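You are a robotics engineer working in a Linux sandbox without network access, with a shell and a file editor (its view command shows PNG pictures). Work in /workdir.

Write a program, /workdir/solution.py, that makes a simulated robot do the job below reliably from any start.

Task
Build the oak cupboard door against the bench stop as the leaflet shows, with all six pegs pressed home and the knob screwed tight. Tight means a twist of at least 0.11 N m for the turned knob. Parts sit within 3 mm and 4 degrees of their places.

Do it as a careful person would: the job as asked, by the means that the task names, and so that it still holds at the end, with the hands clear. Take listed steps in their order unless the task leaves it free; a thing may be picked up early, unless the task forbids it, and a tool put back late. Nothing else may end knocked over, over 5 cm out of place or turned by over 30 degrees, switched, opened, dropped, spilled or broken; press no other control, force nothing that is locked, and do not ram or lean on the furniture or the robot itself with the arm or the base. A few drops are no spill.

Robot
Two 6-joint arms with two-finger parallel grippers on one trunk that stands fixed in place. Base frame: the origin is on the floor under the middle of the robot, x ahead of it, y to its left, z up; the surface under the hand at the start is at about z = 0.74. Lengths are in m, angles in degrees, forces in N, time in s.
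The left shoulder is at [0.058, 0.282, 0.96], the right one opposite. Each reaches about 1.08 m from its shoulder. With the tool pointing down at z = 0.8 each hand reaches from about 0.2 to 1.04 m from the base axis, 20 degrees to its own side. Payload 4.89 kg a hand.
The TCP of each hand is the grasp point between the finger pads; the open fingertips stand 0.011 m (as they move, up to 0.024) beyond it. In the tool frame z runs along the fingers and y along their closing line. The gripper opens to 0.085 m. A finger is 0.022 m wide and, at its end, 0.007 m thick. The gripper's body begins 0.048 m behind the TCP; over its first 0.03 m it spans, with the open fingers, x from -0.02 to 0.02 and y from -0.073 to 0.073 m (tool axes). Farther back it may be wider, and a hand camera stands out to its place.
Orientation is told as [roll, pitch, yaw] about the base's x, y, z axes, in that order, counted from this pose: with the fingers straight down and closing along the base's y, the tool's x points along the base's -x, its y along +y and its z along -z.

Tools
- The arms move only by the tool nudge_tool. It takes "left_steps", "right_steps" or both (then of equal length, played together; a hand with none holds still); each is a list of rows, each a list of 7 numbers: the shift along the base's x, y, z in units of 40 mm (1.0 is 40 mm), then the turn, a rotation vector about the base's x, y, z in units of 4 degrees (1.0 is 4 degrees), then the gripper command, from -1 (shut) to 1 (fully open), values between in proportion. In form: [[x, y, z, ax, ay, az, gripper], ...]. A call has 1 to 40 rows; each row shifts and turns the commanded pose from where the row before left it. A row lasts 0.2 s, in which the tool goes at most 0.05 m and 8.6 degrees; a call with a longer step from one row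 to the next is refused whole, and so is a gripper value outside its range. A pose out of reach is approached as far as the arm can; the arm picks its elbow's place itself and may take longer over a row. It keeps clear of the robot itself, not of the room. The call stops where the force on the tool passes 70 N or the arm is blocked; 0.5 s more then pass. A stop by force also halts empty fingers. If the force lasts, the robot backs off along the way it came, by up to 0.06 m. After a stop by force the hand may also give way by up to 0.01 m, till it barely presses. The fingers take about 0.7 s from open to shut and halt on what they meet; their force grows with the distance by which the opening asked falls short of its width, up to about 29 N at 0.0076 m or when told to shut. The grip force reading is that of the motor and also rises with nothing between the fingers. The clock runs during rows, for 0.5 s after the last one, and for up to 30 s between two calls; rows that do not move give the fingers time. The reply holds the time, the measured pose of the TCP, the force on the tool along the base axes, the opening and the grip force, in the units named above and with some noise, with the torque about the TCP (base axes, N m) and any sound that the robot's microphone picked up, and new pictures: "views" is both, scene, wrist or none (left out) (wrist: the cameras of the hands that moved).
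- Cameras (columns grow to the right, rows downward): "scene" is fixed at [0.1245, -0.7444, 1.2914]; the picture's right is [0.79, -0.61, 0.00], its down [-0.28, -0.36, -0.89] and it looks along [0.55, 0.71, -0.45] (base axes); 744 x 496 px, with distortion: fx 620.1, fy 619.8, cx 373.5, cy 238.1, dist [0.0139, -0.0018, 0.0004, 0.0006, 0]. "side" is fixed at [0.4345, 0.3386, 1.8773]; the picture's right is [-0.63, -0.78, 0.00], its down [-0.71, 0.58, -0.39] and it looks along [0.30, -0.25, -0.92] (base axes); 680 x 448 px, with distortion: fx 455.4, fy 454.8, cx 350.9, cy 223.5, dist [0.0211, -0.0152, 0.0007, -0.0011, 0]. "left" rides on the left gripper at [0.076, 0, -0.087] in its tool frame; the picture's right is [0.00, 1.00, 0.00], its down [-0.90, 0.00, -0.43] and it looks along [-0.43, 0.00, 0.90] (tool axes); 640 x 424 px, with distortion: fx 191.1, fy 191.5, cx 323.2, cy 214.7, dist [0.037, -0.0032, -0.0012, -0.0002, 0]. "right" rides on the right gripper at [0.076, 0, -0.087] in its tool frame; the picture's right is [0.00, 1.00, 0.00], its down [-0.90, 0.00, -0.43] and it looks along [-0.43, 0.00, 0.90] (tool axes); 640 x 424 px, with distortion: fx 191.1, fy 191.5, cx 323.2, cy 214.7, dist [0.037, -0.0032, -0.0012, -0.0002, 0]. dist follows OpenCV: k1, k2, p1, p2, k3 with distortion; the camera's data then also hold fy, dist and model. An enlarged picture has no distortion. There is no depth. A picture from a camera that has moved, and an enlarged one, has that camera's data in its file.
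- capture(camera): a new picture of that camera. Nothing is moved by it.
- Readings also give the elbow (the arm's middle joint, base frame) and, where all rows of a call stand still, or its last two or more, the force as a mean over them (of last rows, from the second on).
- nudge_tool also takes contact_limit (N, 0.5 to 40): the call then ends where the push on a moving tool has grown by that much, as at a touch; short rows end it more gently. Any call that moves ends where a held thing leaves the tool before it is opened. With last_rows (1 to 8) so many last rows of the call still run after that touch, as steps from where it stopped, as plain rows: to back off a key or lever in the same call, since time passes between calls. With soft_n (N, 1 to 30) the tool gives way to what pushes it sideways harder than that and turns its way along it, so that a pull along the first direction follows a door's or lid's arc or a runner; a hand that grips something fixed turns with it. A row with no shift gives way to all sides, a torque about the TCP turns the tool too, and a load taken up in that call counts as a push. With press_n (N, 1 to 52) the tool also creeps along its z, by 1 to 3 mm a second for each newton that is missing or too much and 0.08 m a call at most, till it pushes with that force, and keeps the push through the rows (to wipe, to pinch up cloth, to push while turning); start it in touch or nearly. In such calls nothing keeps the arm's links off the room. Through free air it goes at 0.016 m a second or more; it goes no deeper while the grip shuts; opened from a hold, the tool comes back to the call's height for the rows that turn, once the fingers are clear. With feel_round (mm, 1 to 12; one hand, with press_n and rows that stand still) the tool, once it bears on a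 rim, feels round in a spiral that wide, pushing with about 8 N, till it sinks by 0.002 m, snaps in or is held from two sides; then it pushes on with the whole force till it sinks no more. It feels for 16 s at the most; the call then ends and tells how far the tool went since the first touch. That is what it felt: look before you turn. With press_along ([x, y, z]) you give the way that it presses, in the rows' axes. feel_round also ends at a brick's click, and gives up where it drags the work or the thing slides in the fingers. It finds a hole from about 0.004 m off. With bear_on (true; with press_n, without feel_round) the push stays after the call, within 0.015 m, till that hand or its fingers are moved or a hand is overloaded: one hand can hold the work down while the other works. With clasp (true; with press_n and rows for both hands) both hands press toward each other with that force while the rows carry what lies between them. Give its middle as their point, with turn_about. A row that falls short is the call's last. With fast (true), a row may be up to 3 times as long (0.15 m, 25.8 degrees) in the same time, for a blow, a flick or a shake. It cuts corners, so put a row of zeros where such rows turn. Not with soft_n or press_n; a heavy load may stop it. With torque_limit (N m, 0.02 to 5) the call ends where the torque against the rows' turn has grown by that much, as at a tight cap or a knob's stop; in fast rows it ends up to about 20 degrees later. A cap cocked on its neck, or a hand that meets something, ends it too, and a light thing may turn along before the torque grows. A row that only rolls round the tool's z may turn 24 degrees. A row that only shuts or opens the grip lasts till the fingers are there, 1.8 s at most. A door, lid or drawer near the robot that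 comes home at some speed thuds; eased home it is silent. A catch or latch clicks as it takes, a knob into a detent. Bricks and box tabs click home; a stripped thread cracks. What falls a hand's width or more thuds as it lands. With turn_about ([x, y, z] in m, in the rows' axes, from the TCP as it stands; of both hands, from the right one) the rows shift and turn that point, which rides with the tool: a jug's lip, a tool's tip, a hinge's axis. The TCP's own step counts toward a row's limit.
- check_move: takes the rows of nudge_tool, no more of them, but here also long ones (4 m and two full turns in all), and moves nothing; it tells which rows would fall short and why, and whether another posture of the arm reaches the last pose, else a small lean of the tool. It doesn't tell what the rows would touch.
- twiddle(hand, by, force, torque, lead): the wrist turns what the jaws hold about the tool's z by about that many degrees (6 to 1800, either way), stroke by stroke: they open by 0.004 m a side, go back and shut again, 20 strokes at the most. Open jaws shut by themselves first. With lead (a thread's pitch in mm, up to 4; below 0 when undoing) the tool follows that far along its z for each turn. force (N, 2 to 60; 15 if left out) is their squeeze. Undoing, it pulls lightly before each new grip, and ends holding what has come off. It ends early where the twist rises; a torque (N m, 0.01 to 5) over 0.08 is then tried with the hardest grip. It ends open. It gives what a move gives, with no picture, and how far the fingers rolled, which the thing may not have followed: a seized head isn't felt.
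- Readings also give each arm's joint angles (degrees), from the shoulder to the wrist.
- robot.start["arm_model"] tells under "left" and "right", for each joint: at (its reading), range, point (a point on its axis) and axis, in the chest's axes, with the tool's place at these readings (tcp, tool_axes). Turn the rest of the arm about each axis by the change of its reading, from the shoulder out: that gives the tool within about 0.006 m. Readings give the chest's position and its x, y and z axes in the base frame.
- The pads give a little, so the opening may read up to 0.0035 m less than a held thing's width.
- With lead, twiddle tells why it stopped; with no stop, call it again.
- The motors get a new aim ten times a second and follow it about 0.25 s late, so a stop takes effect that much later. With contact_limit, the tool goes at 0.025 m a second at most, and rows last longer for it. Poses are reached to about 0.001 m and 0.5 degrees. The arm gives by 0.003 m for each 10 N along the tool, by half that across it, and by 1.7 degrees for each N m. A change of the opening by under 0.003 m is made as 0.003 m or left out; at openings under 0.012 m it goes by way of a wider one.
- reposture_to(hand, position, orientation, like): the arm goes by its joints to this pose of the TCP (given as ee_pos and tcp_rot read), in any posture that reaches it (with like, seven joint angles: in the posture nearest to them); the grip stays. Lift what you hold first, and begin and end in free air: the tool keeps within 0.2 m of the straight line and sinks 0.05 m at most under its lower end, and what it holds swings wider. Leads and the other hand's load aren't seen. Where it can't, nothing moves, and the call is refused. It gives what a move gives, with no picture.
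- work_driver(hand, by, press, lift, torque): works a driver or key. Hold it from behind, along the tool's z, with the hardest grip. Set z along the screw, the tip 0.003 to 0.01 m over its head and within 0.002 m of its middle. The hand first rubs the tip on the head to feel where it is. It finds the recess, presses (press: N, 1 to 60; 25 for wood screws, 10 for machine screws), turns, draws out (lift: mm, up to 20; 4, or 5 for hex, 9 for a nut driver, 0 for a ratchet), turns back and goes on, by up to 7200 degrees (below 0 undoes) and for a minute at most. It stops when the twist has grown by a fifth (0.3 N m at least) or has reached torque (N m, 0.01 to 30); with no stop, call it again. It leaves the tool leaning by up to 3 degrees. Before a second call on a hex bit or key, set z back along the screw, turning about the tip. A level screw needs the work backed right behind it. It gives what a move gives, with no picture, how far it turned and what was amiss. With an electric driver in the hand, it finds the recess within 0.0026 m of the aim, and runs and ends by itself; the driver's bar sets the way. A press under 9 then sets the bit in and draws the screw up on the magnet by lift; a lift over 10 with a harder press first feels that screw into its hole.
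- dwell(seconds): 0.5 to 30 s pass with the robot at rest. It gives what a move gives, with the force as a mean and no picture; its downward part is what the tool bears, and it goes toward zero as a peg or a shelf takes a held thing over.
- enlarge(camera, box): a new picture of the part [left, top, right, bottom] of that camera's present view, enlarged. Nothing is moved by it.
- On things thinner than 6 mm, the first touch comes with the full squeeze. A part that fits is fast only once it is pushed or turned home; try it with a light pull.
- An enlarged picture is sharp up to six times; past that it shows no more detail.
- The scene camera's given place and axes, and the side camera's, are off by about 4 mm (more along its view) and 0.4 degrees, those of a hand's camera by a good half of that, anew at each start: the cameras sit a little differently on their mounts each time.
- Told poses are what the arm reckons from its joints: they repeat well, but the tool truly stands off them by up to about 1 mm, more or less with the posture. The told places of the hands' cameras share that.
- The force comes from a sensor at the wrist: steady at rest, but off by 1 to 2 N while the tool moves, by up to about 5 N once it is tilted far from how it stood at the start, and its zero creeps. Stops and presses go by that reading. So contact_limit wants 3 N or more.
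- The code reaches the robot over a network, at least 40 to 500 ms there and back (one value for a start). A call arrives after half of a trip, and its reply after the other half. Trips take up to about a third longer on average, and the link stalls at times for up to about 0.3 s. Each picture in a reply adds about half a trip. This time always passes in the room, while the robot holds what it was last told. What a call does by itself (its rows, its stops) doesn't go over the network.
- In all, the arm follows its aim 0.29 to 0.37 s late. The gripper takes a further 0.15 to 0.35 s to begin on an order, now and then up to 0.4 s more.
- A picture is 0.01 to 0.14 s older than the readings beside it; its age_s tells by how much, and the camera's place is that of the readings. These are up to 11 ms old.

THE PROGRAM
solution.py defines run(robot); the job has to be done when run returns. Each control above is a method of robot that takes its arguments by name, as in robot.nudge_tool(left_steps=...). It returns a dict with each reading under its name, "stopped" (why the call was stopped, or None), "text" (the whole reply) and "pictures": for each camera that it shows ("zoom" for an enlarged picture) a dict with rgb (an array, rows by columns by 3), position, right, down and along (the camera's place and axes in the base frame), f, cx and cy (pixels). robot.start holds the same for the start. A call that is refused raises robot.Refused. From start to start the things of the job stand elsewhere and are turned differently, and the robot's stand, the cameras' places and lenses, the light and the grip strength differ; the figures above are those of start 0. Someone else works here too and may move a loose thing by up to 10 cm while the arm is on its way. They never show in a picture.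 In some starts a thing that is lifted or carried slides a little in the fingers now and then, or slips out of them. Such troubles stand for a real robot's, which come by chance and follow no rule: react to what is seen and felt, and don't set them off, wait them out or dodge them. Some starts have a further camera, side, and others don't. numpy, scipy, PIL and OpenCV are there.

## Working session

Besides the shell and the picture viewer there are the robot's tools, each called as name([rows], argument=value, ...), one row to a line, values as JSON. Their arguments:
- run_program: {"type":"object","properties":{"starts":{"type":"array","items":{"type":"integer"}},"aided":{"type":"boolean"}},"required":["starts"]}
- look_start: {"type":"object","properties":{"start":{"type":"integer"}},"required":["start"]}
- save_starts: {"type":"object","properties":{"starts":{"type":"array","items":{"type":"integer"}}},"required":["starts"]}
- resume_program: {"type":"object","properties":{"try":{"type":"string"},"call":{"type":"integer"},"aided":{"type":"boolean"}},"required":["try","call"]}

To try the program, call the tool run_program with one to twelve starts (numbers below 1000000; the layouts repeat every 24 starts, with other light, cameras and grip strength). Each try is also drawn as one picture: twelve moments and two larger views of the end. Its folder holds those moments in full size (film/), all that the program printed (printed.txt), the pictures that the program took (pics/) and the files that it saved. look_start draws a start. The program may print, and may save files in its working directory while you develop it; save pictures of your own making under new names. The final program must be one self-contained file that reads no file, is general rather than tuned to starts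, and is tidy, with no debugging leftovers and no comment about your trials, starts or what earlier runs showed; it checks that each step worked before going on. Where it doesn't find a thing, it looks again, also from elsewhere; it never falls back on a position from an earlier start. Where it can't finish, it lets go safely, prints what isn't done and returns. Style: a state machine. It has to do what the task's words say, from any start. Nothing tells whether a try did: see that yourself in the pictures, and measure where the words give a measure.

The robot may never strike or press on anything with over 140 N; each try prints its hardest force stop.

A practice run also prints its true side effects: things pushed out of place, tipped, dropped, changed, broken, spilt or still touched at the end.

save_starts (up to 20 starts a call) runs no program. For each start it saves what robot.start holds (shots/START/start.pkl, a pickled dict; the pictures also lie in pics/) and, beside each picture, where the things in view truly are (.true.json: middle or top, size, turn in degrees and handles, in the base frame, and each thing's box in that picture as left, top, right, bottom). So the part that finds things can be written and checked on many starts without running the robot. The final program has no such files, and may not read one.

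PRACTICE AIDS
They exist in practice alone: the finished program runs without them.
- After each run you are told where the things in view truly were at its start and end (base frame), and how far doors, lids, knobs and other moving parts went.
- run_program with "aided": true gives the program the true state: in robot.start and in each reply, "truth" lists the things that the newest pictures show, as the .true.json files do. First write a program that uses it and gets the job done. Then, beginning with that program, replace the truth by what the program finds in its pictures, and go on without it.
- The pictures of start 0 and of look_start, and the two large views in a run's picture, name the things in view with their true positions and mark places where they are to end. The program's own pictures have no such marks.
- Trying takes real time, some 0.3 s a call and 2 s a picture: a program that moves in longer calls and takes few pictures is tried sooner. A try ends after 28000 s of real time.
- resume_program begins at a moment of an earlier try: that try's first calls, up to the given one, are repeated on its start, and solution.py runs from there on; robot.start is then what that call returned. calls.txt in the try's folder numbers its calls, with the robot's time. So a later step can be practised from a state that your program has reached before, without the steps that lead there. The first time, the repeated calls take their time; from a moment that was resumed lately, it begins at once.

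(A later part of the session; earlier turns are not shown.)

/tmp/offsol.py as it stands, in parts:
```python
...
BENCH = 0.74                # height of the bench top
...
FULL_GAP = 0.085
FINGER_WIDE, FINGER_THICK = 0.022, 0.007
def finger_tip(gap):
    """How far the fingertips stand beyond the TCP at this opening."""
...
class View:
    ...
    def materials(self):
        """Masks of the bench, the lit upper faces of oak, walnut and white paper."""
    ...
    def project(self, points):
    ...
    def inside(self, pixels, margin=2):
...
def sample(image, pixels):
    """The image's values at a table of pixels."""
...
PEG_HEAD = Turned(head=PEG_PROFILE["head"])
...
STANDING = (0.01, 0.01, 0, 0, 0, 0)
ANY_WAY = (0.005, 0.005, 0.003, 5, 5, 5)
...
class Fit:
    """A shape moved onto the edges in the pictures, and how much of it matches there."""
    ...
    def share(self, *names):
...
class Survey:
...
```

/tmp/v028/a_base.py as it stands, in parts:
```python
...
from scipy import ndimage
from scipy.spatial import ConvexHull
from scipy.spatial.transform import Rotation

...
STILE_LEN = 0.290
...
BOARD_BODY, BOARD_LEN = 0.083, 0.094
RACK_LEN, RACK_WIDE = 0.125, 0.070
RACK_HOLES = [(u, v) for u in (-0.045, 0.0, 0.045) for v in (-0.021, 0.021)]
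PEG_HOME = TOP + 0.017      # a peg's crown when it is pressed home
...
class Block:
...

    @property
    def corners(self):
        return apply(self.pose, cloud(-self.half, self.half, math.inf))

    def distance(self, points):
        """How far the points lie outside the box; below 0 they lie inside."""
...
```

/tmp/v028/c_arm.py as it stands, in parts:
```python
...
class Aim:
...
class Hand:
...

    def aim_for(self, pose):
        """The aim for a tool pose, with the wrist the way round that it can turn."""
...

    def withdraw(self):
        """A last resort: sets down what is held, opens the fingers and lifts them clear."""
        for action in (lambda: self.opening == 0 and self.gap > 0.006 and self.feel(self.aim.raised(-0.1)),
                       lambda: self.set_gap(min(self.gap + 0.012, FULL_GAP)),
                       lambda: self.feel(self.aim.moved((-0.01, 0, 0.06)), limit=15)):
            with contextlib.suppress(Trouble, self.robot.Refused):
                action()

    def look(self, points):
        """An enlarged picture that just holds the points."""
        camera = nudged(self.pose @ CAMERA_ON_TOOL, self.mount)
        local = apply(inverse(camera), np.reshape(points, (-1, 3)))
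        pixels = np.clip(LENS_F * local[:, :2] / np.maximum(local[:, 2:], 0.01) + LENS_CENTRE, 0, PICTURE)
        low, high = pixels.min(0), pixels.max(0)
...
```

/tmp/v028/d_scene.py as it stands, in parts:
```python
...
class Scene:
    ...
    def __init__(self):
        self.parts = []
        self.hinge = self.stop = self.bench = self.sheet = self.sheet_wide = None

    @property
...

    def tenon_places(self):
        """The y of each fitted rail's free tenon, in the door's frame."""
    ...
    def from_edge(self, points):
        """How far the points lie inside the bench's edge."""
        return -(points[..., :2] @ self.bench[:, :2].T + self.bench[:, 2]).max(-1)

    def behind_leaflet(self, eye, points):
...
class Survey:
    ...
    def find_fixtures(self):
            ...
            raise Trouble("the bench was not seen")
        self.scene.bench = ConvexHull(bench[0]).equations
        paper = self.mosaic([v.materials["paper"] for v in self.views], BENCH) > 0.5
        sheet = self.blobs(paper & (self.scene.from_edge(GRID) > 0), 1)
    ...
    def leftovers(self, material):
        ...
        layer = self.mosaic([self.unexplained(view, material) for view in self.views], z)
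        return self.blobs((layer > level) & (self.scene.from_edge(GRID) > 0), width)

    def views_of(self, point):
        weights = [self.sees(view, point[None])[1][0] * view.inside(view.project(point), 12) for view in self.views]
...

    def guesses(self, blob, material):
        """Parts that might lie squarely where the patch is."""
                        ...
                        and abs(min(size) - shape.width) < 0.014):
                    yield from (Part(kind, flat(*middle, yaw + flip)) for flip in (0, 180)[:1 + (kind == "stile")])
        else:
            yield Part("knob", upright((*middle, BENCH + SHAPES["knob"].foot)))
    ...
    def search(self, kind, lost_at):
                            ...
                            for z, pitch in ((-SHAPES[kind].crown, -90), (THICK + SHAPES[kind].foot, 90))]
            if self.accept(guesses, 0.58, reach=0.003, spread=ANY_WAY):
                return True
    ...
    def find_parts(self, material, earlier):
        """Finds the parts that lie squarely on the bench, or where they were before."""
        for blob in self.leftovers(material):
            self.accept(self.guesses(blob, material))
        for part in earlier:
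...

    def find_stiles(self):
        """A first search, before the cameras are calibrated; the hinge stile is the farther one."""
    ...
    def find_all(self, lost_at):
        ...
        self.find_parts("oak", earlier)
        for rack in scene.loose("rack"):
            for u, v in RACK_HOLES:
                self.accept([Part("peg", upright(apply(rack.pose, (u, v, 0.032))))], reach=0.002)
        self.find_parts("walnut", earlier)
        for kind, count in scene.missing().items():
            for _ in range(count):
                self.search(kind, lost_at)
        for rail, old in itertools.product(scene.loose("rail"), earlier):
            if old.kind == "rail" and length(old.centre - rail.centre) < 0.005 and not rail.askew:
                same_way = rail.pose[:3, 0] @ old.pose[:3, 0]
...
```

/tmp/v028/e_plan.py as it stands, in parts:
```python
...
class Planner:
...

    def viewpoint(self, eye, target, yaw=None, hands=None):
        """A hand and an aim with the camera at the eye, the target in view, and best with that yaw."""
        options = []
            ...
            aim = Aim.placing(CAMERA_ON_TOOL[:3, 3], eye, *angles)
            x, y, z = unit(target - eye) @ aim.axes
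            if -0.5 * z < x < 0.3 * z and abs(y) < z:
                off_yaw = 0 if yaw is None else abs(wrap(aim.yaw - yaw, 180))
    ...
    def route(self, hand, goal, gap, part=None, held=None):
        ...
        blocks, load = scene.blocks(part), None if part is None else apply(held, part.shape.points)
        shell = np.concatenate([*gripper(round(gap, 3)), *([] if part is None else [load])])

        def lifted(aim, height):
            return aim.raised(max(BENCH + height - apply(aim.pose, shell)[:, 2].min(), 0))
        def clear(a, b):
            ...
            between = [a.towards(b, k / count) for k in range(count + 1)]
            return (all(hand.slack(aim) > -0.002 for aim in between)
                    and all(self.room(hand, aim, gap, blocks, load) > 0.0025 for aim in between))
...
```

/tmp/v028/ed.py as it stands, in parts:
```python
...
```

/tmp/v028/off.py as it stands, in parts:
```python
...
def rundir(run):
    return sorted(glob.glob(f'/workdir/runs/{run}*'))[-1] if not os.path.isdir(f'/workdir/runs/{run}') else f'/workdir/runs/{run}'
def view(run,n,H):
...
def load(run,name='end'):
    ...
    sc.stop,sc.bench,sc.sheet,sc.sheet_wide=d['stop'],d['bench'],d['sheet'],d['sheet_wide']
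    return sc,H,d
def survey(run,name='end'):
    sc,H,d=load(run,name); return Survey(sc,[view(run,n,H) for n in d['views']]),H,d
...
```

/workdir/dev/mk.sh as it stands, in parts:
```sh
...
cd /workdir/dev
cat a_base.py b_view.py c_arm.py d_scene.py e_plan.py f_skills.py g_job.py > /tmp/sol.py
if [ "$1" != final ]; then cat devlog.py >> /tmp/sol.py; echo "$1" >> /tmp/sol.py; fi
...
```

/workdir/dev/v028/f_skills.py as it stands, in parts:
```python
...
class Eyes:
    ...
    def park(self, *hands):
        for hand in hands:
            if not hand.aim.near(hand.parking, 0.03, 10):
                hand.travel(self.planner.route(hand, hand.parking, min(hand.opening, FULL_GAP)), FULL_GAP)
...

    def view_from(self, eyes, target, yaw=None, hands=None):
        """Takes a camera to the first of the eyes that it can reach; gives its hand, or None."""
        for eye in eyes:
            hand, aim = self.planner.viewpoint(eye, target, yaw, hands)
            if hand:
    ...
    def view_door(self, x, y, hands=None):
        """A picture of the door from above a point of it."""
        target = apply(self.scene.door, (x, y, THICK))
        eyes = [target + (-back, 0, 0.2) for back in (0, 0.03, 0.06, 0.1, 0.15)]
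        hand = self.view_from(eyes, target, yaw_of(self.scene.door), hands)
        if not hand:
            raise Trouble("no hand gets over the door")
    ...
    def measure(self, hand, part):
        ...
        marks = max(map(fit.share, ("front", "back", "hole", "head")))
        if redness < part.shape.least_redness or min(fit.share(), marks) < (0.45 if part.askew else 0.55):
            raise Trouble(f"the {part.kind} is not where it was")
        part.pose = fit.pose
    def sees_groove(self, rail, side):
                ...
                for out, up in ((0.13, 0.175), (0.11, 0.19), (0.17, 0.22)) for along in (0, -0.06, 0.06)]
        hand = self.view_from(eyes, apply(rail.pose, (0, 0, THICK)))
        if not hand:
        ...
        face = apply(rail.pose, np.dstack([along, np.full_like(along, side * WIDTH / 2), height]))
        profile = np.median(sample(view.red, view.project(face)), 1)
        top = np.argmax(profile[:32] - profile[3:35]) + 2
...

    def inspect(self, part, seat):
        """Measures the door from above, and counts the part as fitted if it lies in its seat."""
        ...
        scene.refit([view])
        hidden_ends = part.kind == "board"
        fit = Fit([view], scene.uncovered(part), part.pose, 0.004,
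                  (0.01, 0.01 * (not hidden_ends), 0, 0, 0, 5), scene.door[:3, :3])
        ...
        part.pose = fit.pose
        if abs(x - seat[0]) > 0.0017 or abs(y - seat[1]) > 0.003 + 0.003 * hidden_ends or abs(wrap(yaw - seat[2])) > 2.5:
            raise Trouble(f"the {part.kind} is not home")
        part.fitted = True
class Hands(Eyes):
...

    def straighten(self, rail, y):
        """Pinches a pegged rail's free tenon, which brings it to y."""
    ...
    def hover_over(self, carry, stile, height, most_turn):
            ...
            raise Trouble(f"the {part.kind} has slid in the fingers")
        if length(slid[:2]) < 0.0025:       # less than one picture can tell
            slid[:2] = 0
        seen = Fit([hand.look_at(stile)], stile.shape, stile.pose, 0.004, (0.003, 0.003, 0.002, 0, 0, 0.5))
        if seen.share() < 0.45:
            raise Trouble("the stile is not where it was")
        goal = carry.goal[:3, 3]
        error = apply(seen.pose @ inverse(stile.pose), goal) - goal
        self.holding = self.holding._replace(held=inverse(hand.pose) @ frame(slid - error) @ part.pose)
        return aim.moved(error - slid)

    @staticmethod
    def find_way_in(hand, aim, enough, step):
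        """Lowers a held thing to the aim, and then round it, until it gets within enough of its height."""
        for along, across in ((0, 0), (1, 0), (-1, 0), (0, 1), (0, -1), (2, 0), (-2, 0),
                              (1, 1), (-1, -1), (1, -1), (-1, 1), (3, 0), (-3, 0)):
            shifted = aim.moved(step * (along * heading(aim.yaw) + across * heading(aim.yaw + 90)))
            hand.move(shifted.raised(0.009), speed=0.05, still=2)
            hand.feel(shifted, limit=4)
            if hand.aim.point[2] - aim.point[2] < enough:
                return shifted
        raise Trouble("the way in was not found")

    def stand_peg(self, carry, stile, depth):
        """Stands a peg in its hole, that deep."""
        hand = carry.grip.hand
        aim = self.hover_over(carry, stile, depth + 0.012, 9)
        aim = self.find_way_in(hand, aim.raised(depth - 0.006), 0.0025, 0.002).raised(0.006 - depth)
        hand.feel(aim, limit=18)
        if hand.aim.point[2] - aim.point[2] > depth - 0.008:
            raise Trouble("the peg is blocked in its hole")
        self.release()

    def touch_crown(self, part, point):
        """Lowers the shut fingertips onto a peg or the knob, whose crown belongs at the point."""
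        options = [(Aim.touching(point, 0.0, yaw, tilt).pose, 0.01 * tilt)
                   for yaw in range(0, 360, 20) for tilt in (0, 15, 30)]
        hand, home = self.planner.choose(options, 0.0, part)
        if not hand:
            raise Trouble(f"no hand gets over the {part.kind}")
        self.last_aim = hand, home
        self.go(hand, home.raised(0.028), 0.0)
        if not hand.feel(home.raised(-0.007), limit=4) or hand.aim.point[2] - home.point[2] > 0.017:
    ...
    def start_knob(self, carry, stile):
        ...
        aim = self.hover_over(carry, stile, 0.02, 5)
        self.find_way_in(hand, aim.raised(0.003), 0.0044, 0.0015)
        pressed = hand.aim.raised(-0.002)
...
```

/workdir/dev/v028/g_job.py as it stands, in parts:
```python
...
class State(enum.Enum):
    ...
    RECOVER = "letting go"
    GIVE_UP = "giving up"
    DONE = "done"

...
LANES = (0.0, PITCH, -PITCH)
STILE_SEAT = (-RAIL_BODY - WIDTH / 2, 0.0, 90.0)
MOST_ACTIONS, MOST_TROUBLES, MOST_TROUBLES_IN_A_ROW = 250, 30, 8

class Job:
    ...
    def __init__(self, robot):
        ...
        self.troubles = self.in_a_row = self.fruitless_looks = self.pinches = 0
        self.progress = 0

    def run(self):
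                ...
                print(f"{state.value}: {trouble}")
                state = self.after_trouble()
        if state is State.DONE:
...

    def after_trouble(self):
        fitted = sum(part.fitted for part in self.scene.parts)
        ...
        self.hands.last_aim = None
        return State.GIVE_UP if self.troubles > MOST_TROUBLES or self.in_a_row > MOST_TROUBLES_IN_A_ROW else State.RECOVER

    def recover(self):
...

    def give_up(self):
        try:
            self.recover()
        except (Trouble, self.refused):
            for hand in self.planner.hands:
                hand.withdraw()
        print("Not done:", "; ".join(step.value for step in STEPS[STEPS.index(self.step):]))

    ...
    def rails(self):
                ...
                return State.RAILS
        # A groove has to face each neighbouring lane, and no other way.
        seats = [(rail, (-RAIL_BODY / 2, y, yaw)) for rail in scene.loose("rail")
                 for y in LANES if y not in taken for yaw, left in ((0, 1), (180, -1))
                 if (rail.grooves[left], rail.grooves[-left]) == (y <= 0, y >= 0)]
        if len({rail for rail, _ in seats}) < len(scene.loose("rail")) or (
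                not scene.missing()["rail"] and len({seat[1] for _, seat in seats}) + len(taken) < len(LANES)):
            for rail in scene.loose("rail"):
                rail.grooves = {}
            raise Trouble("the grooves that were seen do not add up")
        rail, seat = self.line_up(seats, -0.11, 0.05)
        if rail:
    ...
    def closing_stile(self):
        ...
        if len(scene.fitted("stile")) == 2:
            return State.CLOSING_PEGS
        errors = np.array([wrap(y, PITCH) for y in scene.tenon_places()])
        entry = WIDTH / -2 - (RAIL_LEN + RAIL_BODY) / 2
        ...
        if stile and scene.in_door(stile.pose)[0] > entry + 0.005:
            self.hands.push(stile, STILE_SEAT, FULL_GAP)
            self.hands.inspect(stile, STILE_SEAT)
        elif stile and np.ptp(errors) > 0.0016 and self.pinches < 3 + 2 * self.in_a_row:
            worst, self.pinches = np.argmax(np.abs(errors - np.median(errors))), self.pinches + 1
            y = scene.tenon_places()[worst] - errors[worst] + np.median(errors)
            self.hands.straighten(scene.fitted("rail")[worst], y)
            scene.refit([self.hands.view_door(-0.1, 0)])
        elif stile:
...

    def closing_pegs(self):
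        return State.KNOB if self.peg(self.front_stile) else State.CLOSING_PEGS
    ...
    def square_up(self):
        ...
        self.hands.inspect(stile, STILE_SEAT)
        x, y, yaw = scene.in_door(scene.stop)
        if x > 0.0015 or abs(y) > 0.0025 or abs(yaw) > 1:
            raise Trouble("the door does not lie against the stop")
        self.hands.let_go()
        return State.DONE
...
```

```bash
cd /workdir/dev; cat > /tmp/e.py <<'EOF'
from ed import *
# ---- skills
edit('f_skills.py',
between('f_skills.py','        if length(slid[:2]) < 0.0025:','    def touch_crown'),
'''        seen = Fit([hand.look_at(stile)], stile.shape, stile.pose, 0.004, (0.003, 0.003, 0.002, 0, 0, 0.5))
        if seen.share() < 0.45:
            raise Trouble("the stile is not where it was")
        # One picture tells little of small errors, so these are followed only in part.
        slid[:2] *= 1 if length(slid[:2]) > 0.004 else 0.3
        goal = carry.goal[:3, 3]
        error = np.clip((apply(seen.pose @ inverse(stile.pose), goal) - goal) * (0.5, 0.5, 0), -0.001, 0.001)
        self.holding = self.holding._replace(held=inverse(hand.pose) @ frame(slid - error) @ part.pose)
        return aim.moved(error - slid)

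    @staticmethod
    def find_way_in(hand, aim, enough, step):
        """Lowers a held thing to the aim, and then at spots round it, until it gets within enough
        of the aim's height; failing that, it goes back to a spot where it sank clearly deeper."""
        def probe(along, across):
            shifted = aim.moved(step * (along * heading(aim.yaw) + across * heading(aim.yaw + 90)))
            hand.move(shifted.raised(0.009), speed=0.05, still=2)
            hand.feel(shifted, limit=4)
            return hand.aim.point[2] - aim.point[2]

        heights = {}
        for spot in sorted(itertools.product(range(-3, 4), range(-2, 3)), key=lambda s: math.hypot(*s))[:27]:
            heights[spot] = probe(*spot)
            if heights[spot] < enough:
                return
        if probe(*min(heights, key=heights.get)) > np.median(list(heights.values())) - 0.0013:
            raise Trouble("the way in was not found")

    def stand_peg(self, carry, stile, depth):
        """Stands a peg in its hole, about that deep."""
        hand = carry.grip.hand
        aim = self.hover_over(carry, stile, depth + 0.012, 9)
        self.find_way_in(hand, aim.raised(depth - 0.006), 0.0025, 0.0018)
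        try:
            hand.feel(Aim((*hand.aim.point[:2], aim.point[2]), *aim.angles), limit=18)
        finally:                            # it sticks in its hole, and would lift the door
            self.release()

''',
"self.find_way_in(hand, aim.raised(0.003), 0.0044, 0.0015)","self.find_way_in(hand, aim.raised(0.003), 0.0044, 0.0012)",
'''    def view_from(self, eyes, target, yaw=None, hands=None):''','''    def view_from(self, eyes, targets, yaw=None, hands=None):''',
"self.planner.viewpoint(eye, target, yaw, hands)","self.planner.viewpoint(eye, targets, yaw, hands)",
'''        """A picture of the door from above a point of it."""
        target = apply(self.scene.door, (x, y, THICK))
        eyes = [target + (-back, 0, 0.2) for back in (0, 0.03, 0.06, 0.1, 0.15)]
        hand = self.view_from(eyes, target, yaw_of(self.scene.door), hands)
''','''        """A picture of the door, with its hinge stile, from above a point of it."""
        targets = apply(self.scene.door, [(x, y, THICK), (WIDTH, y, THICK)])
        eyes = [targets[0] + (-back, 0, 0.2) for back in (0, 0.03, -0.04, 0.06, -0.08, 0.1, 0.15)]
        hand = self.view_from(eyes, targets, yaw_of(self.scene.door), hands)
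''',
"hand = self.view_from(eyes, apply(rail.pose, (0, 0, THICK)))","hand = self.view_from(eyes, apply(rail.pose, [(0, 0, THICK)]))",
'''        if redness < part.shape.least_redness or min(fit.share(), marks) < (0.45 if part.askew else 0.55):
''','''        least = 0.55 if isinstance(part.shape, Oak) and not part.askew else 0.45
        if redness < part.shape.least_redness or min(fit.share(), marks) < least:
            self.scene.doubted.append(part.centre)
''',
between('f_skills.py','        profile = np.median(sample(view.red, view.project(face)), 1)','    def inspect'),
'''        strips = np.median(sample(view.red, view.project(face)).reshape(len(face), 10, -1), 2)
        rises = []
        for profile in strips.T:
            top = np.argmax(profile[:32] - profile[3:35]) + 2
            below = profile[top + 8:top + 34]
            darkest = np.minimum.accumulate(below)
            rises.append(((below - darkest) / (below + darkest + 10)).max())
        return bool(np.median(rises) > 0.1)

''',
'''    def straighten(self, rail, y):''','''    def push_along(self, stile, side, beyond):
        """Pushes the closing stile by its end on that side until it is level with the hinge stile."""
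        door = self.scene.door
        ahead = -side * door[:3, 1]
        end = apply(door, (STILE_SEAT[0], side * (STILE_LEN / 2 - beyond), 0.008))
        options = [(Aim.placing((edge * FINGER_WIDE / 2, 0, finger_tip(0.0)), end, bearing(-edge * ahead), 0, lean).pose,
                    0.004 * abs(lean)) for edge in (-1, 1) for lean in (0, -15, 15)]
        hand, home = self.planner.choose(options, 0.0, stile)
        if not hand:
            raise Trouble("no hand gets at the end of the stile")
        self.last_aim, behind = (hand, home), home.moved(-0.014 * ahead)
        self.go(hand, behind.raised(0.03), 0.0)
        if hand.feel(behind, limit=4):
            raise Trouble("something is in the way at the end of the stile")
        hand.feel(home, limit=15)
        hand.move(behind, speed=0.05, still=0)

    def straighten(self, rail, y):''')
edit('e_plan.py',
'''    def viewpoint(self, eye, target, yaw=None, hands=None):
        """A hand and an aim with the camera at the eye, the target in view, and best with that yaw."""''',
'''    def viewpoint(self, eye, targets, yaw=None, hands=None):
        """A hand and an aim with the camera at the eye, best with that yaw, so that the targets
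        are in the picture and the first of them is clear of the fingers."""''',
'''            x, y, z = unit(target - eye) @ aim.axes
            if -0.5 * z < x < 0.3 * z and abs(y) < z:''','''            x, y, z = (unit(targets - eye) @ aim.axes).T
            if x[0] > -0.5 * z[0] and all(x < 0.3 * z) and all(abs(y) < 1.2 * z):''',
'''        def lifted(aim, height):''','''        least_slack = min(hand.slack(start), hand.slack(goal), 0.001) - 0.004

        def lifted(aim, height):''',
'''[load])])

        least_slack''','''[load])])
        least_slack''',
"hand.slack(aim) > -0.002 for aim in between","hand.slack(aim) > least_slack for aim in between")
edit('a_base.py','''RACK_LEN, RACK_WIDE = 0.125, 0.070
''','''STILE_SEAT = (-RAIL_BODY - WIDTH / 2, 0.0, 90.0)    # the closing stile's x, y and yaw in the door
RACK_LEN, RACK_WIDE = 0.125, 0.070
''')
# ---- scene
edit('d_scene.py',
'''        self.parts = []
        self.hinge =''','''        self.parts = []
        self.doubted = []                   # places where a close look did not find the part expected
        self.hinge =''',
'''    def tenon_places(self):''','''    def has_room_for(self, part):
        """Whether one of its kind is missing, and no known part of its material lies in its place."""
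        spine = apply(part.pose, part.shape.core * (1, 1, 0.5))
        return self.missing()[part.kind] > 0 and not any(
            block.distance(spine).min() < -0.002
            for other in self.parts if other.shape.material == part.shape.material for block in other.blocks)

    def tenon_places(self):''',
"(self.scene.from_edge(GRID) > 0), width)","(self.scene.from_edge(GRID) > 0.012), width)",
between('d_scene.py','    def views_of(self, point):','    def guesses('),
'''    def views_of(self, point, obstacles=()):
        """The best views of a point that the obstacles do not hide."""
        def weight(view):
            ray = point + np.linspace(0.008, 0.05, 15)[:, None] * unit(view.eye - point)
            return (self.sees(view, point[None])[1][0] * view.inside(view.project(point), 12)
                    * all(block.distance(ray).min() > 0 for block in obstacles))

        weights = [weight(view) for view in self.views]
        return [self.views[k] for k in np.argsort(weights)[::-1][:4] if weights[k] > 0]

    def weigh(self, part, reach=0.006, spread=None):
        """Moves a guessed part onto the pictures; tells how well it matches, from 0 to 1."""
        material = part.shape.material
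        views = self.views_of(part.centre, [
            block for other in self.scene.parts if material == "walnut" != other.shape.material
            for block in other.blocks if block.distance(part.centre) < 0.03])

        def colour_share(mask_of):
            core = apply(part.pose, part.shown.core)[None]
            return np.mean([sample(mask_of(view), view.project(core)).mean() for view in views])

        if not views or colour_share(lambda view: view.materials[material]) < 0.3:
            return 0.0
        fit = Fit(views, part.shown, part.pose, reach, spread or part.freedom)
        part.pose = fit.pose
        doubt = 0.15 * sum(length(place - part.centre) < 0.01 for place in self.scene.doubted)
        if material == "walnut":
            return min(fit.share(), colour_share(lambda view: self.unexplained(view, material))) - doubt
        return 0.56 * fit.share("left", "right") + 0.28 * fit.share("front", "back") + 0.16 * max(
            fit.share("hole"), fit.share("front", "back") * (part.kind != "stile")) - doubt

    def accept(self, guesses, least=0.6, most=math.inf, **options):
        """Adds the guessed parts that match well enough, the best first; tells how many."""
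        scored = [(self.weigh(part, **options), part) for part in guesses if self.scene.missing()[part.kind]]
        count = 0
        for score, part in sorted(scored, key=lambda pair: -pair[0]):
            if score >= least and count < most and self.scene.has_room_for(part):
                self.scene.parts.append(part)
                count += 1
        return count

''',
'''                    yield from (Part(kind, flat(*middle, yaw + flip)) for flip in (0, 180)[:1 + (kind == "stile")])
''','''                    spare = (max(size) - shape.body) / 2
                    for shift in (0, spare, -spare) if abs(spare) > 0.005 else (0,):
                        yield from (Part(kind, flat(*(middle + shift * heading(yaw)[:2]), yaw + flip))
                                    for flip in (0, 180)[:1 + (kind == "stile")])
''',
"self.accept(guesses, 0.58, reach=0.003, spread=ANY_WAY)","self.accept(guesses, 0.58, 1, reach=0.003, spread=ANY_WAY)",
between('d_scene.py','        for blob in self.leftovers(material):\n            self.accept','    def find_stiles'),
'''        self.accept([guess for blob in self.leftovers(material) for guess in self.guesses(blob, material)]
                    + [part for part in earlier if part.shape.material == material])

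''',
between('d_scene.py','        for rack in scene.loose("rack"):','        for rail, old in'),
'''        self.accept([Part("peg", upright(apply(rack.pose, (u, v, 0.032))))
                     for rack in scene.loose("rack") for u, v in RACK_HOLES], 0.5, reach=0.002)
        self.find_parts("walnut", earlier)
        for kind in KIT:
            while scene.missing()[kind] and self.search(kind, lost_at):
                pass
''')
# ---- job
edit('g_job.py',
'''STILE_SEAT = (-RAIL_BODY - WIDTH / 2, 0.0, 90.0)
''','',
'''    GIVE_UP = "giving up"
''','''    WITHDRAW = "lifting the hands clear"
    GIVE_UP = "giving up"
''',
"state = self.after_trouble()","state = self.after_trouble(state)",
"def after_trouble(self):","def after_trouble(self, state):",
'''        return State.GIVE_UP if self.troubles > MOST_TROUBLES or self.in_a_row > MOST_TROUBLES_IN_A_ROW else State.RECOVER
''','''        if self.troubles > MOST_TROUBLES or self.in_a_row > MOST_TROUBLES_IN_A_ROW:
            return State.GIVE_UP
        return State.WITHDRAW if state is State.RECOVER else State.RECOVER
''',
'''    def give_up(self):
        try:
            self.recover()
        except (Trouble, self.refused):
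            for hand in self.planner.hands:
                hand.withdraw()
''','''    def withdraw(self):
        self.hands.holding = None
        for hand in self.planner.hands:
            if not hand.parked:
                hand.withdraw()
        return State.RECOVER

    def give_up(self):
        try:
            self.recover()
        except (Trouble, self.refused):
            self.withdraw()
''',
between('g_job.py','        # A groove has to face each','        rail, seat = self.line_up(seats, -0.11'),
'''        # A groove has to face each neighbouring lane, and no other way.
        free = [y for y in LANES if y not in taken]
        if (collections.Counter(sum(rail.grooves.values()) for rail in scene.loose("rail"))
                - collections.Counter(1 + (y == 0) for y in free)):
            for rail in scene.loose("rail"):
                rail.grooves = {}
            raise Trouble("the grooves that were seen do not add up")
        seats = [(rail, (-RAIL_BODY / 2, y, yaw)) for rail in scene.loose("rail") for y in free
                 for yaw, left in ((0, 1), (180, -1)) if (rail.grooves[left], rail.grooves[-left]) == (y <= 0, y >= 0)]
''',
'''            return State.CLOSING_PEGS
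        errors''','''            return State.CLOSING_STILE if self.unrack() else State.CLOSING_PEGS
        errors''',
'''            self.hands.push(stile, STILE_SEAT, FULL_GAP)
            self.hands.inspect(stile, STILE_SEAT)
        elif stile and np.ptp(errors) > 0.0016 and self.pinches < 3 + 2 * self.in_a_row:
            worst, self.pinches = np.argmax(np.abs(errors - np.median(errors))), self.pinches + 1
            y = scene.tenon_places()[worst] - errors[worst] + np.median(errors)
            self.hands.straighten(scene.fitted("rail")[worst], y)
''','''            self.hands.push(stile, seat, FULL_GAP)
            self.hands.inspect(stile, STILE_SEAT)
        elif stile and max(np.ptp(errors), *np.abs(errors)) > 0.0016 and self.pinches < 4 + 2 * self.in_a_row:
            worst, self.pinches = np.argmax(np.abs(errors)), self.pinches + 1
            self.hands.straighten(scene.fitted("rail")[worst], scene.tenon_places()[worst] - errors[worst])
''',
'''    def closing_pegs(self):''','''    def unrack(self):
        """Pushes the closing stile along if the frame is out of square; tells whether it did."""
        stile = self.front_stile
        y = self.scene.in_door(stile.pose)[1]
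        if abs(y) < 0.0015 or len(self.racked) >= 5:
            return False
        beyond = 0.6 * sum(abs(before) for before in self.racked if before * y > 0)
        self.racked.append(y)
        self.hands.push_along(stile, math.copysign(1, y), min(beyond, 0.003))
        self.hands.inspect(stile, STILE_SEAT)
        return True

    def closing_pegs(self):''',
'''        self.progress = 0
''','''        self.progress, self.racked = 0, []
''',
'''        x, y, yaw = scene.in_door(scene.stop)
        if x > 0.0015 or abs(y) > 0.0025 or abs(yaw) > 1:
            raise Trouble("the door does not lie against the stop")
''','''        if self.unrack():
            return State.SQUARE_UP
        x, y, yaw = scene.in_door(scene.stop)
        if x > 0.0015 or max(abs(y), abs(scene.in_door(stile.pose)[1])) > 0.0025 or abs(yaw) > 1:
            raise Trouble("the door does not lie square against the stop")
''')
edit('f_skills.py',
'''        hidden_ends = part.kind == "board"
''','''        hidden_ends, lengthwise = part.kind == "board", part.kind != "rail"
''',
'''        if abs(x - seat[0]) > 0.0017 or abs(y - seat[1]) > 0.003 + 0.003 * hidden_ends or abs(wrap(yaw - seat[2])) > 2.5:
''','''        if abs(x - seat[0]) > 0.0017 or abs(y - seat[1]) > 0.003 * (1 + lengthwise) or abs(wrap(yaw - seat[2])) > 2.5:
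''',
"if not hand.aim.near(hand.parking, 0.03, 10):","if not hand.parked:")
edit('c_arm.py','''    def aim_for(self, pose):''','''    @property
    def parked(self):
        return self.aim.near(self.parking, 0.03, 10)

    def aim_for(self, pose):''')
EOF
PYTHONPATH=. python3 /tmp/e.py && ./mk.sh ""
cat > t2.py <<'EOF'
# offline detection on all survey dumps of the given runs; prints scores per kind, and the best rejected guesses
from off import *
wg=Survey.weigh; ac=Survey.accept; rej=[]
def w(s,p,*a,**k):
    p.score=wg(s,p,*a,**k); return p.score
def a(s,g,*x,**k):
    g=list(g); r=ac(s,g,*x,**k)
    g=[p for p in g if hasattr(p,'score') and p not in s.scene.parts and all(length(p.centre-o.centre)>0.025 or o.shape.material!=p.shape.material for o in s.scene.parts)]
    if g:
        b=max(g,key=lambda p:p.score)
        if b.score>0.25: rej.append(f'{b.kind}{show(b.pose)}{b.score:.2f}')
    if r and k.get('spread'): rej.append('HUNTED '+s.scene.parts[-1].kind+show(s.scene.parts[-1].pose))
    return r
Survey.weigh=w; Survey.accept=a
for run in sys.argv[1:]:
  for rd in sorted(glob.glob(f'/workdir/runs/{run}*')):
    for f in sorted(glob.glob(rd+'/s0*.pkl')):
        S,H,d=survey(os.path.basename(rd),os.path.basename(f)[:-4]); rej.clear()
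        if not os.environ.get('KEEP'): S.scene.parts=[p for p in S.scene.parts if p.fitted]
        t=time.time(); S.find_all(d['lost_at'])
        print(os.path.basename(rd)[1:].replace('start',''),os.path.basename(f)[1:5],f'{time.time()-t:.0f}s',' '.join(k[:2]+':'+','.join(f'{p.score*100:.0f}' for p in S.scene.loose(k)) for k in KIT if S.scene.loose(k)),'MISSING %s'%dict(S.scene.missing()) if S.scene.missing() else '',*rej,flush=True)
EOF
(python3 t2.py 028_start0 028_start4 028_start6 028_start8 028_start9 > /tmp/o1.txt 2>&1 &) ; python3 t2.py 028_start10 028_start11 028_start12 028_start13 028_start15 028_start16 027 > /tmp/o2.txt 2>&1; sleep 20; cat /tmp/o1.txt /tmp/o2.txt | sed 's/100/=/g'
```

```text
2183 ../solution.py
28_0 0042 2s st:99 ra:= ra:=,98,94 bo:96,91,91,80,76,75 kn:98 pe:76,71,70,93,88,81  rail(664.5 -5.3 0.0 y31.1 p-0 r0)0.52
28_0 0124 2s st:99 ra:= ra:=,98,95 bo:89,88,84,83,83,82 kn:84 pe:82,73,69,93,87,78  rail(662.1 -6.9 0.0 y31.0 p-0 r0)0.52
28_0 0146 2s st:= ra:= ra:99,99,97 bo:93,87,85,82,82,81 kn:91 pe:80,71,70,96,93,76  rail(661.9 -7.0 0.0 y31.0 p-0 r0)0.51
28_0 0191 2s st:= ra:= ra:=,= bo:93,91,87,85,84,76 kn:93 pe:75,69,67,87,80,73  rail(672.4 375.3 0.0 y83.1 p-0 r0)0.56
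28_0 0217 2s st:99 ra:= ra:98,97 bo:88,88,85,83,82,77 kn:92 pe:77,70,68,93,84,81 
28_0 0405 2s st:= ra:= bo:92,91,70 kn:91 pe:68,91,77 
28_4 0002 2s st:93 ra:97 ra:=,99,90 bo:94,91,88,87,83,75 kn:= pe:78,99,98,96,94,94 
28_4 0094 2s st:98 ra:= ra:=,99,94 bo:94,90,88,85,85,78 kn:99 pe:88,98,95,94,94,87 
28_6 0002 3s st:= ra:99 ra:=,96,95 bo:=,87,86,86,78,73 kn:= pe:63,94,93,91,88 MISSING {'peg': 1} peg(729.9 436.3 32.0 y0.0 p90 r0)0.42 knob(735.8 441.2 20.0 y0.0 p90 r0)0.28 peg(729.3 438.0 50.4 y-105.9 p77 r-1)0.42
28_6 0067 2s st:= ra:96 ra:=,94,93 bo:97,93,93,91,88,73 kn:98 pe:80,68,98,95,95,91 
28_6 0136 2s st:99 ra:= ra:99 bo:=,90,86,84,80,78 kn:96 pe:73,62,95,92,88,86 
28_6 0209 2s st:= ra:98 bo:99,91,90,89,89,84 kn:98 pe:98,96,96,90,86 
28_6 0515 3s ra:89 kn:93  HUNTED knob(618.9 38.2 46.2 y172.3 p89 r0)
28_8 0002 3s st:98 ra:= ra:=,99,96 bo:92,89,87,81,79,75 kn:72 pe:87,99,95,93,91,77  rail(701.9 34.6 0.0 y48.1 p-0 r0)0.51 peg(1049.9 777.0 6.6 y-95.9 p-0 r0)0.46
28_8 0116 2s st:99 ra:86 ra:=,91 bo:93,90,86,80,79,72 kn:68 pe:83,96,96,94,89,79  peg(1050.4 758.2 6.6 y98.4 p-0 r0)0.46
28_9 0002 2s st:98 ra:97 ra:=,=,99 bo:93,84,82,80,79,79 kn:98 pe:93,90,87,87,79,70  peg(1067.6 668.6 6.6 y-95.0 p-0 r0)0.57
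28_9 0= 2s st:= ra:= ra:=,= bo:91,88,84,83,81,81 kn:98 pe:93,90,88,81,79,75  peg(1067.0 657.8 6.6 y98.0 p-0 r0)0.66
28_9 0128 2s st:= ra:91 ra:=,99 bo:93,88,81,79,74,69 kn:= pe:95,90,90,88,85,79  knob(1050.9 657.4 20.0 y0.0 p90 r0)0.40
28_9 0465 1s ra:= kn:= pe:99  peg(1067.4 656.8 6.6 y97.8 p-0 r0)0.65
28_9 0487 2s ra:= kn:= pe:=  peg(1047.5 657.7 6.6 y101.1 p-0 r0)0.53
28_9 0509 1s ra:98 kn:98 pe:97  peg(1042.3 656.3 6.6 y11.7 p-0 r0)0.38
28_9 0531 2s ra:= kn:= pe:98  peg(1045.1 657.8 6.6 y95.9 p-0 r0)0.56
28_9 0553 1s ra:= kn:= pe:98  peg(1046.5 654.2 6.6 y98.4 p-0 r0)0.49
28_10 0002 2s st:= ra:96 ra:=,93,86 bo:94,91,86,85,85,78 kn:88 pe:92,92,91,=,90,81 
28_11 0002 2s st:= ra:98 ra:91,91,84 bo:99,87,85,78,75,75 kn:80 pe:85,80,96,92,79,72 
28_12 0002 2s st:= ra:= ra:=,99,89 bo:99,89,85,82,80,75 kn:= pe:98,99,97,94,93,77 
28_13 0002 2s st:= ra:89 ra:98,96,85 bo:=,95,92,88,78,70 kn:95 pe:84,81,99,96,91,67 
28_13 0058 2s st:99 ra:97 ra:99,94,94 bo:=,99,90,83,78,73 kn:97 pe:86,75,99,94,85,68 
28_13 0396 1s ra:87 kn:95 pe:66 
28_15 0002 2s st:98 ra:96 ra:=,=,96 bo:95,93,88,84,81,79 kn:97 pe:97,=,94,89,87,80  peg(1052.2 749.3 6.6 y97.6 p-0 r0)0.47
28_15 0474 1s ra:98 kn:95  knob(1055.6 762.0 20.0 y0.0 p90 r0)0.29
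28_16 0002 2s st:= ra:= ra:=,96,96 bo:99,96,96,93,92,79 kn:83 pe:74,99,97,89,85,64 
28_16 0139 2s st:= ra:95 bo:94,92,91,89,86,78 kn:93 pe:=,=,98,95,83,64 
28_16 0203 4s st:= ra:92 bo:97,96,96,91,84,81 kn:90 pe:94,91,63,86  peg(665.0 224.3 6.6 y106.6 p-0 r0)0.27 HUNTED peg(659.7 229.9 27.5 y-99.2 p89 r0)
27_3 0002 2s st:87 ra:= ra:98,97,94 bo:95,95,88,81,78,74 kn:= pe:99,90,=,98,98,94 
27_4 0002 2s st:99 ra:95 ra:=,=,98 bo:94,89,88,84,83,71 kn:= pe:84,99,97,95,95,92 
27_4 0340 2s st:99 ra:= kn:99 pe:=,97,96 
27_4 0428 1s ra:= kn:99 pe:98 
27_4 0447 1s ra:= kn:98 pe:95 
27_4 0466 1s ra:= kn:98 pe:= 
27_4 0485 1s ra:= kn:91 pe:87 
27_4 0504 1s ra:= kn:98 pe:87 
27_4 0523 1s ra:= kn:99 pe:= 
27_4 0542 1s ra:= kn:= pe:98 
27_4 0561 1s ra:= kn:93 pe:= 
27_5 0002 2s st:98 ra:= ra:=,98,95 bo:=,99,94,89,80,72 kn:95 pe:88,81,74,89,82,81 
27_5 0098 2s st:97 ra:= ra:=,= bo:=,=,94,93,84,82 kn:97 pe:83,74,70,89,82,79 
27_5 0156 2s st:99 ra:88 bo:=,=,92,87,82,71 kn:95 pe:84,78,74,90,86,76 
27_6 0042 3s st:99 ra:90 ra:=,95,95 bo:=,92,91,85,84,78 kn:99 pe:73,98,96,88,86 MISSING {'peg': 1} peg(729.2 436.2 32.0 y0.0 p90 r0)0.32 peg(733.3 445.4 47.1 y-102.9 p52 r-0)0.33
27_6 0472 1s ra:89 kn:97 pe:69 
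27_6 0491 1s ra:= kn:95 pe:82 
27_6 0510 1s ra:87 kn:98 pe:80 
27_6 0529 1s ra:96 kn:97 pe:70 
27_6 0548 1s ra:= kn:97 pe:76 
27_6 0567 1s ra:90 kn:96 pe:79 
27_6 0586 1s ra:= kn:97 pe:75 
27_6 0605 1s ra:99 kn:97 pe:85 
27_7 0002 2s st:87 ra:98 ra:94,93,90 bo:=,95,82,79,77,75 kn:97 pe:77,=,97,95,94,92 
27_8 0002 2s st:98 ra:= ra:=,=,99 bo:92,90,84,82,81,81 kn:70 pe:78,96,92,92,89,84  peg(1051.1 754.2 6.6 y98.6 p-0 r0)0.39
27_8 0427 3s ra:98 kn:87  knob(1053.0 762.3 20.0 y0.0 p90 r0)0.32 knob(1051.1 714.4 15.0 y-92.8 p31 r-1)0.57 knob(641.1 -193.0 12.4 y-151.5 p3 r-0)0.31 HUNTED knob(641.4 -189.3 46.7 y40.7 p88 r1)
27_8 0456 5s ra:95 MISSING {'knob': 1} knob(1033.6 758.4 20.0 y0.0 p90 r0)0.29 knob(1024.5 716.5 12.2 y-91.9 p21 r-0)0.46 knob(640.3 -187.7 39.0 y-114.7 p89 r-1)0.41
27_8 0486 6s ra:= MISSING {'knob': 1} knob(1033.7 763.8 20.0 y0.0 p90 r0)0.26 knob(1026.3 717.3 11.4 y-94.5 p22 r-0)0.46
27_8 0505 3s ra:= kn:91  knob(1032.5 743.7 20.0 y0.0 p90 r0)0.46 knob(1030.6 704.0 15.1 y146.5 p-3 r-0)0.35 HUNTED knob(640.7 -189.6 47.2 y-57.3 p88 r-1)
27_8 0535 3s ra:98 kn:91  knob(1031.1 743.2 20.0 y0.0 p90 r0)0.34 knob(1031.1 711.8 17.5 y-86.8 p45 r2)0.56 HUNTED knob(641.6 -189.8 47.5 y-68.7 p88 r-2)
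27_8 0565 1s ra:= kn:82  knob(1033.0 741.7 20.0 y0.0 p90 r0)0.41
27_8 0594 1s ra:97 kn:82  knob(1053.9 757.3 20.0 y0.0 p90 r0)0.41
27_8 0624 1s ra:94 kn:86 
27_8 0654 1s ra:= kn:=  knob(1032.5 759.6 20.0 y0.0 p90 r0)0.32
```

```bash
cd /workdir/dev; cat > t1.py <<'EOF'
from off import *
T=[]
for run,d in (('028_start9','s0100'),('027_start8','s0427')):
    S,H,_=survey(run,d)
    im=np.dstack([S.mosaic([v.rgb[...,k].astype(np.float32) for v in S.views],BENCH) for k in (2,1,0)])
    im=np.clip(im*1.3,0,255).astype(np.uint8); im[np.abs(S.scene.from_edge(GRID))<0.0011]=(0,255,0)
    T.append(im[::-1,::-1])
sheet('/tmp/a.png',T,1)
EOF
python3 t1.py
```

```text
(no output)
```

View /tmp/a.png

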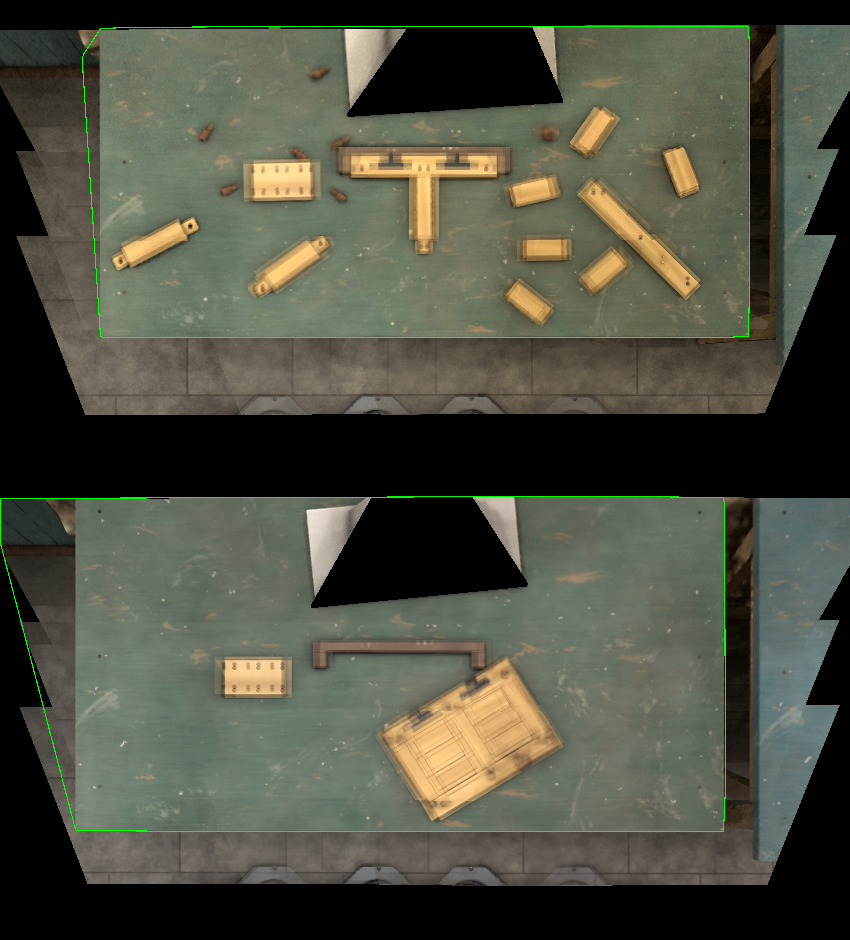

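```bash
cd /workdir/dev; cat > t1.py <<'EOF'
from off import *
for rd in sorted(glob.glob('/workdir/runs/02[678]*')):
    f=sorted(glob.glob(rd+'/s0*.pkl'))[0]
    S,H,_=survey(os.path.basename(rd),os.path.basename(f)[:-4]); S.scene.sheet=None
    m=S.mosaic([v.materials['bench'] for v in S.views],BENCH)>0.5
    b=S.blobs(m,7)[0]; h=b[ConvexHull(b).vertices]; h=cv2.approxPolyDP(h.astype(np.float32),0.005,True)[:,0]
    e=np.roll(h,-1,0)-h; k=np.argsort(-length(e))[:4]
    out=[]
    for ax in (0,1):
        v,c=np.unique(b[:,ax],return_counts=True); v=v[c>0.4*c.max()]; out+=[v.min(),v.max()]
    print(os.path.basename(rd),[round(wrap(bearing(e[i]),90),1) for i in k],np.round(out,3),np.round([b[:,0].min(),b[:,0].max(),b[:,1].min(),b[:,1].max()],3))
EOF
python3 t1.py
```

```text
026_start1 [-0.1, 0.0, 0.0, 1.3] [ 0.544  1.164 -0.65   0.648] [ 0.544  1.166 -0.658  0.65 ]
026_start2 [0.0, -0.1, 0.0, 0.0] [ 0.396  1.09  -0.65   0.648] [ 0.394  1.094 -0.65   0.648]
027_start3 [0.1, 0.1, 0.4, -0.2] [ 0.546  1.164 -0.7    0.598] [ 0.544  1.166 -0.702  0.6  ]
027_start4 [0.2, 0.0, -0.2, 0.2] [ 0.546  1.166 -0.6    0.698] [ 0.544  1.17  -0.6    0.7  ]
027_start5 [0.1, -0.1, -0.2, -0.2] [ 0.446  1.142 -0.6    0.698] [ 0.446  1.144 -0.602  0.698]
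027_start6 [0.0, 0.0, 0.0, 0.2] [ 0.446  1.142 -0.55   0.748] [ 0.446  1.144 -0.55   0.75 ]
027_start7 [-0.1, -0.1, -0.2, 0.0] [ 0.446  1.144 -0.6    0.698] [ 0.446  1.146 -0.6    0.7  ]
027_start8 [0.1, -0.2, 14.7, 0.8] [ 0.496  1.162 -0.6    0.698] [ 0.496  1.166 -0.606  0.848]
028_start0 [0.1, 0.0, -0.2, 0.0] [ 0.496  1.164 -0.598  0.7  ] [ 0.496  1.166 -0.598  0.702]
028_start10 [0.0, -0.2, 0.0, 0.0] [ 0.398  1.094 -0.6    0.698] [ 0.396  1.096 -0.602  0.7  ]
028_start11 [0.0, -0.1, 0.0, 0.5] [ 0.396  1.094 -0.702  0.596] [ 0.396  1.094 -0.704  0.598]
028_start12 [-0.2, -0.1, 0.0, 0.6] [ 0.544  1.156 -0.65   0.648] [ 0.544  1.166 -0.654  0.65 ]
028_start13 [0.0, -0.1, 0.0, 0.2] [ 0.496  1.164 -0.698  0.598] [ 0.494  1.164 -0.7    0.6  ]
028_start14 [-0.1, 0.1, 0.2, -0.2] [ 0.544  1.164 -0.698  0.598] [ 0.544  1.166 -0.7    0.6  ]
028_start15 [-0.2, -0.2, 14.6, 1.5] [ 0.496  1.16  -0.6    0.698] [ 0.494  1.164 -0.614  0.848]
028_start16 [0.0, -0.2, -0.2, 0.0] [ 0.446  1.142 -0.648  0.648] [ 0.446  1.146 -0.65   0.652]
028_start4 [0.2, -0.2, -0.4, 0.0] [ 0.546  1.166 -0.6    0.698] [ 0.544  1.17  -0.6    0.7  ]
028_start6 [-0.1, 0.0, 0.0, 0.2] [ 0.446  1.144 -0.55   0.748] [ 0.446  1.146 -0.55   0.75 ]
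028_start8 [0.2, -0.1, 14.8, 0.6] [ 0.496  1.162 -0.6    0.698] [ 0.496  1.168 -0.604  0.848]
028_start9 [0.2, 0.0, 0.0, 2.8] [ 0.544  1.162 -0.648  0.65 ] [ 0.544  1.166 -0.648  0.676]
```

```bash
cd /workdir/dev; cat > /tmp/e.py <<'EOF'
from ed import *
edit('a_base.py','from scipy.spatial import ConvexHull\n','')
edit('d_scene.py',
'''        return -(points[..., :2] @ self.bench[:, :2].T + self.bench[:, 2]).max(-1)
''','''        return np.minimum(points[..., :2] - self.bench[0], self.bench[1] - points[..., :2]).min(-1)
''',
'''        self.scene.bench = ConvexHull(bench[0]).equations
''','''        profiles = [np.unique(coordinate, return_counts=True) for coordinate in bench[0].T]
        self.scene.bench = np.transpose([at[count > 0.4 * count.max()][[0, -1]] for at, count in profiles])
''')
edit('off.py','''    return sc,H,d
''','''    if sc.bench is not None and sc.bench.shape!=(2,2):
        b=GRID[(GRID@sc.bench[:,:2].T+sc.bench[:,2]).max(-1)<0]
        sc.bench=np.transpose([at[c>0.4*c.max()][[0,-1]] for at,c in [np.unique(x,return_counts=True) for x in b.T]])
    return sc,H,d
''')
EOF
PYTHONPATH=. python3 /tmp/e.py; cat > t1.py <<'EOF'
from off import *
T=[]
for run,d in (('028_start6','s0002'),('027_start6','s0042')):
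    S,H,_=survey(run,d); S.scene.parts=[p for p in S.scene.parts if p.fitted]; S.find_parts('oak',[])
    rack=S.scene.loose('rack')[0]; out=[]
    for u,v in RACK_HOLES:
        p=Part('peg',upright(apply(rack.pose,(u,v,0.032)))); sc=S.weigh(p,0.002); out.append(round(sc,2))
        if length(p.centre[:2]-(0.729,0.436))<0.01:
            for w in S.views_of(p.centre):
                p.shape=PEG_HEAD; T+= [crop(w,p.centre,0.03,200,[p])]; print(Fit([w],PEG_HEAD,p.pose,0.002,STANDING).share(), sample(w.materials['walnut'],w.project(apply(p.pose,PEG_HEAD.core))[None]).mean())
            for w in S.views_of(p.centre): T+=[crop(w,p.centre,0.03,200,[p],img=w.redness)]
    print(out)
sheet('/tmp/a.png',T,4)
# empty holes
for rd in sorted(glob.glob('/workdir/runs/028*')):
    S,H,_=survey(os.path.basename(rd),os.path.basename(sorted(glob.glob(rd+'/s0*.pkl'))[-1])[:-4]); S.scene.parts=[p for p in S.scene.parts if p.fitted]; S.find_parts('oak',[])
    for rack in S.scene.loose('rack'): print([round(S.weigh(Part('peg',upright(apply(rack.pose,(u,v,0.032)))),0.002),2) for u,v in RACK_HOLES],end=' ')
EOF
python3 t1.py | sed 's/np.float[0-9]*//g'
```

```text
0.4166666666666667 1.0
[0.0, 0.63, 0.0, 0.0, 0.0, 0.42]
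0.31666666666666665 1.0
[0.0, 0.73, 0.0, 0.0, 0.0, 0.32]
[0.0, 0.0, 0.0, 0.0, 0.68, 0.0] [0.93, 0.91, 0.92, 0.0, 0.0, 0.0] [0.0, 0.0, 0.0, 0.85, 0.0, 0.8] [0.0, 0.0, 0.0, 0.98, 0.0, 0.0] [0.0, 0.0, 0.0, 0.0, 0.0, 0.0] [0.0, 0.0, 0.0, 0.0, 0.0, 0.0] [0.0, 0.0, 0.0, 0.0, 0.0, 0.0] [0.0, 0.0, 0.0, 0.0, 0.0, 0.0] [0.0, 0.0, 0.0, 0.0, 0.0, 0.88] [0.0, 0.0, 0.0, 0.0, 0.0, 0.0] [0.0, 0.83, 0.0, 0.0, 0.0, (0.0)] [0.0, 0.0, 0.0, 0.0, 0.0, 0.0] 
```

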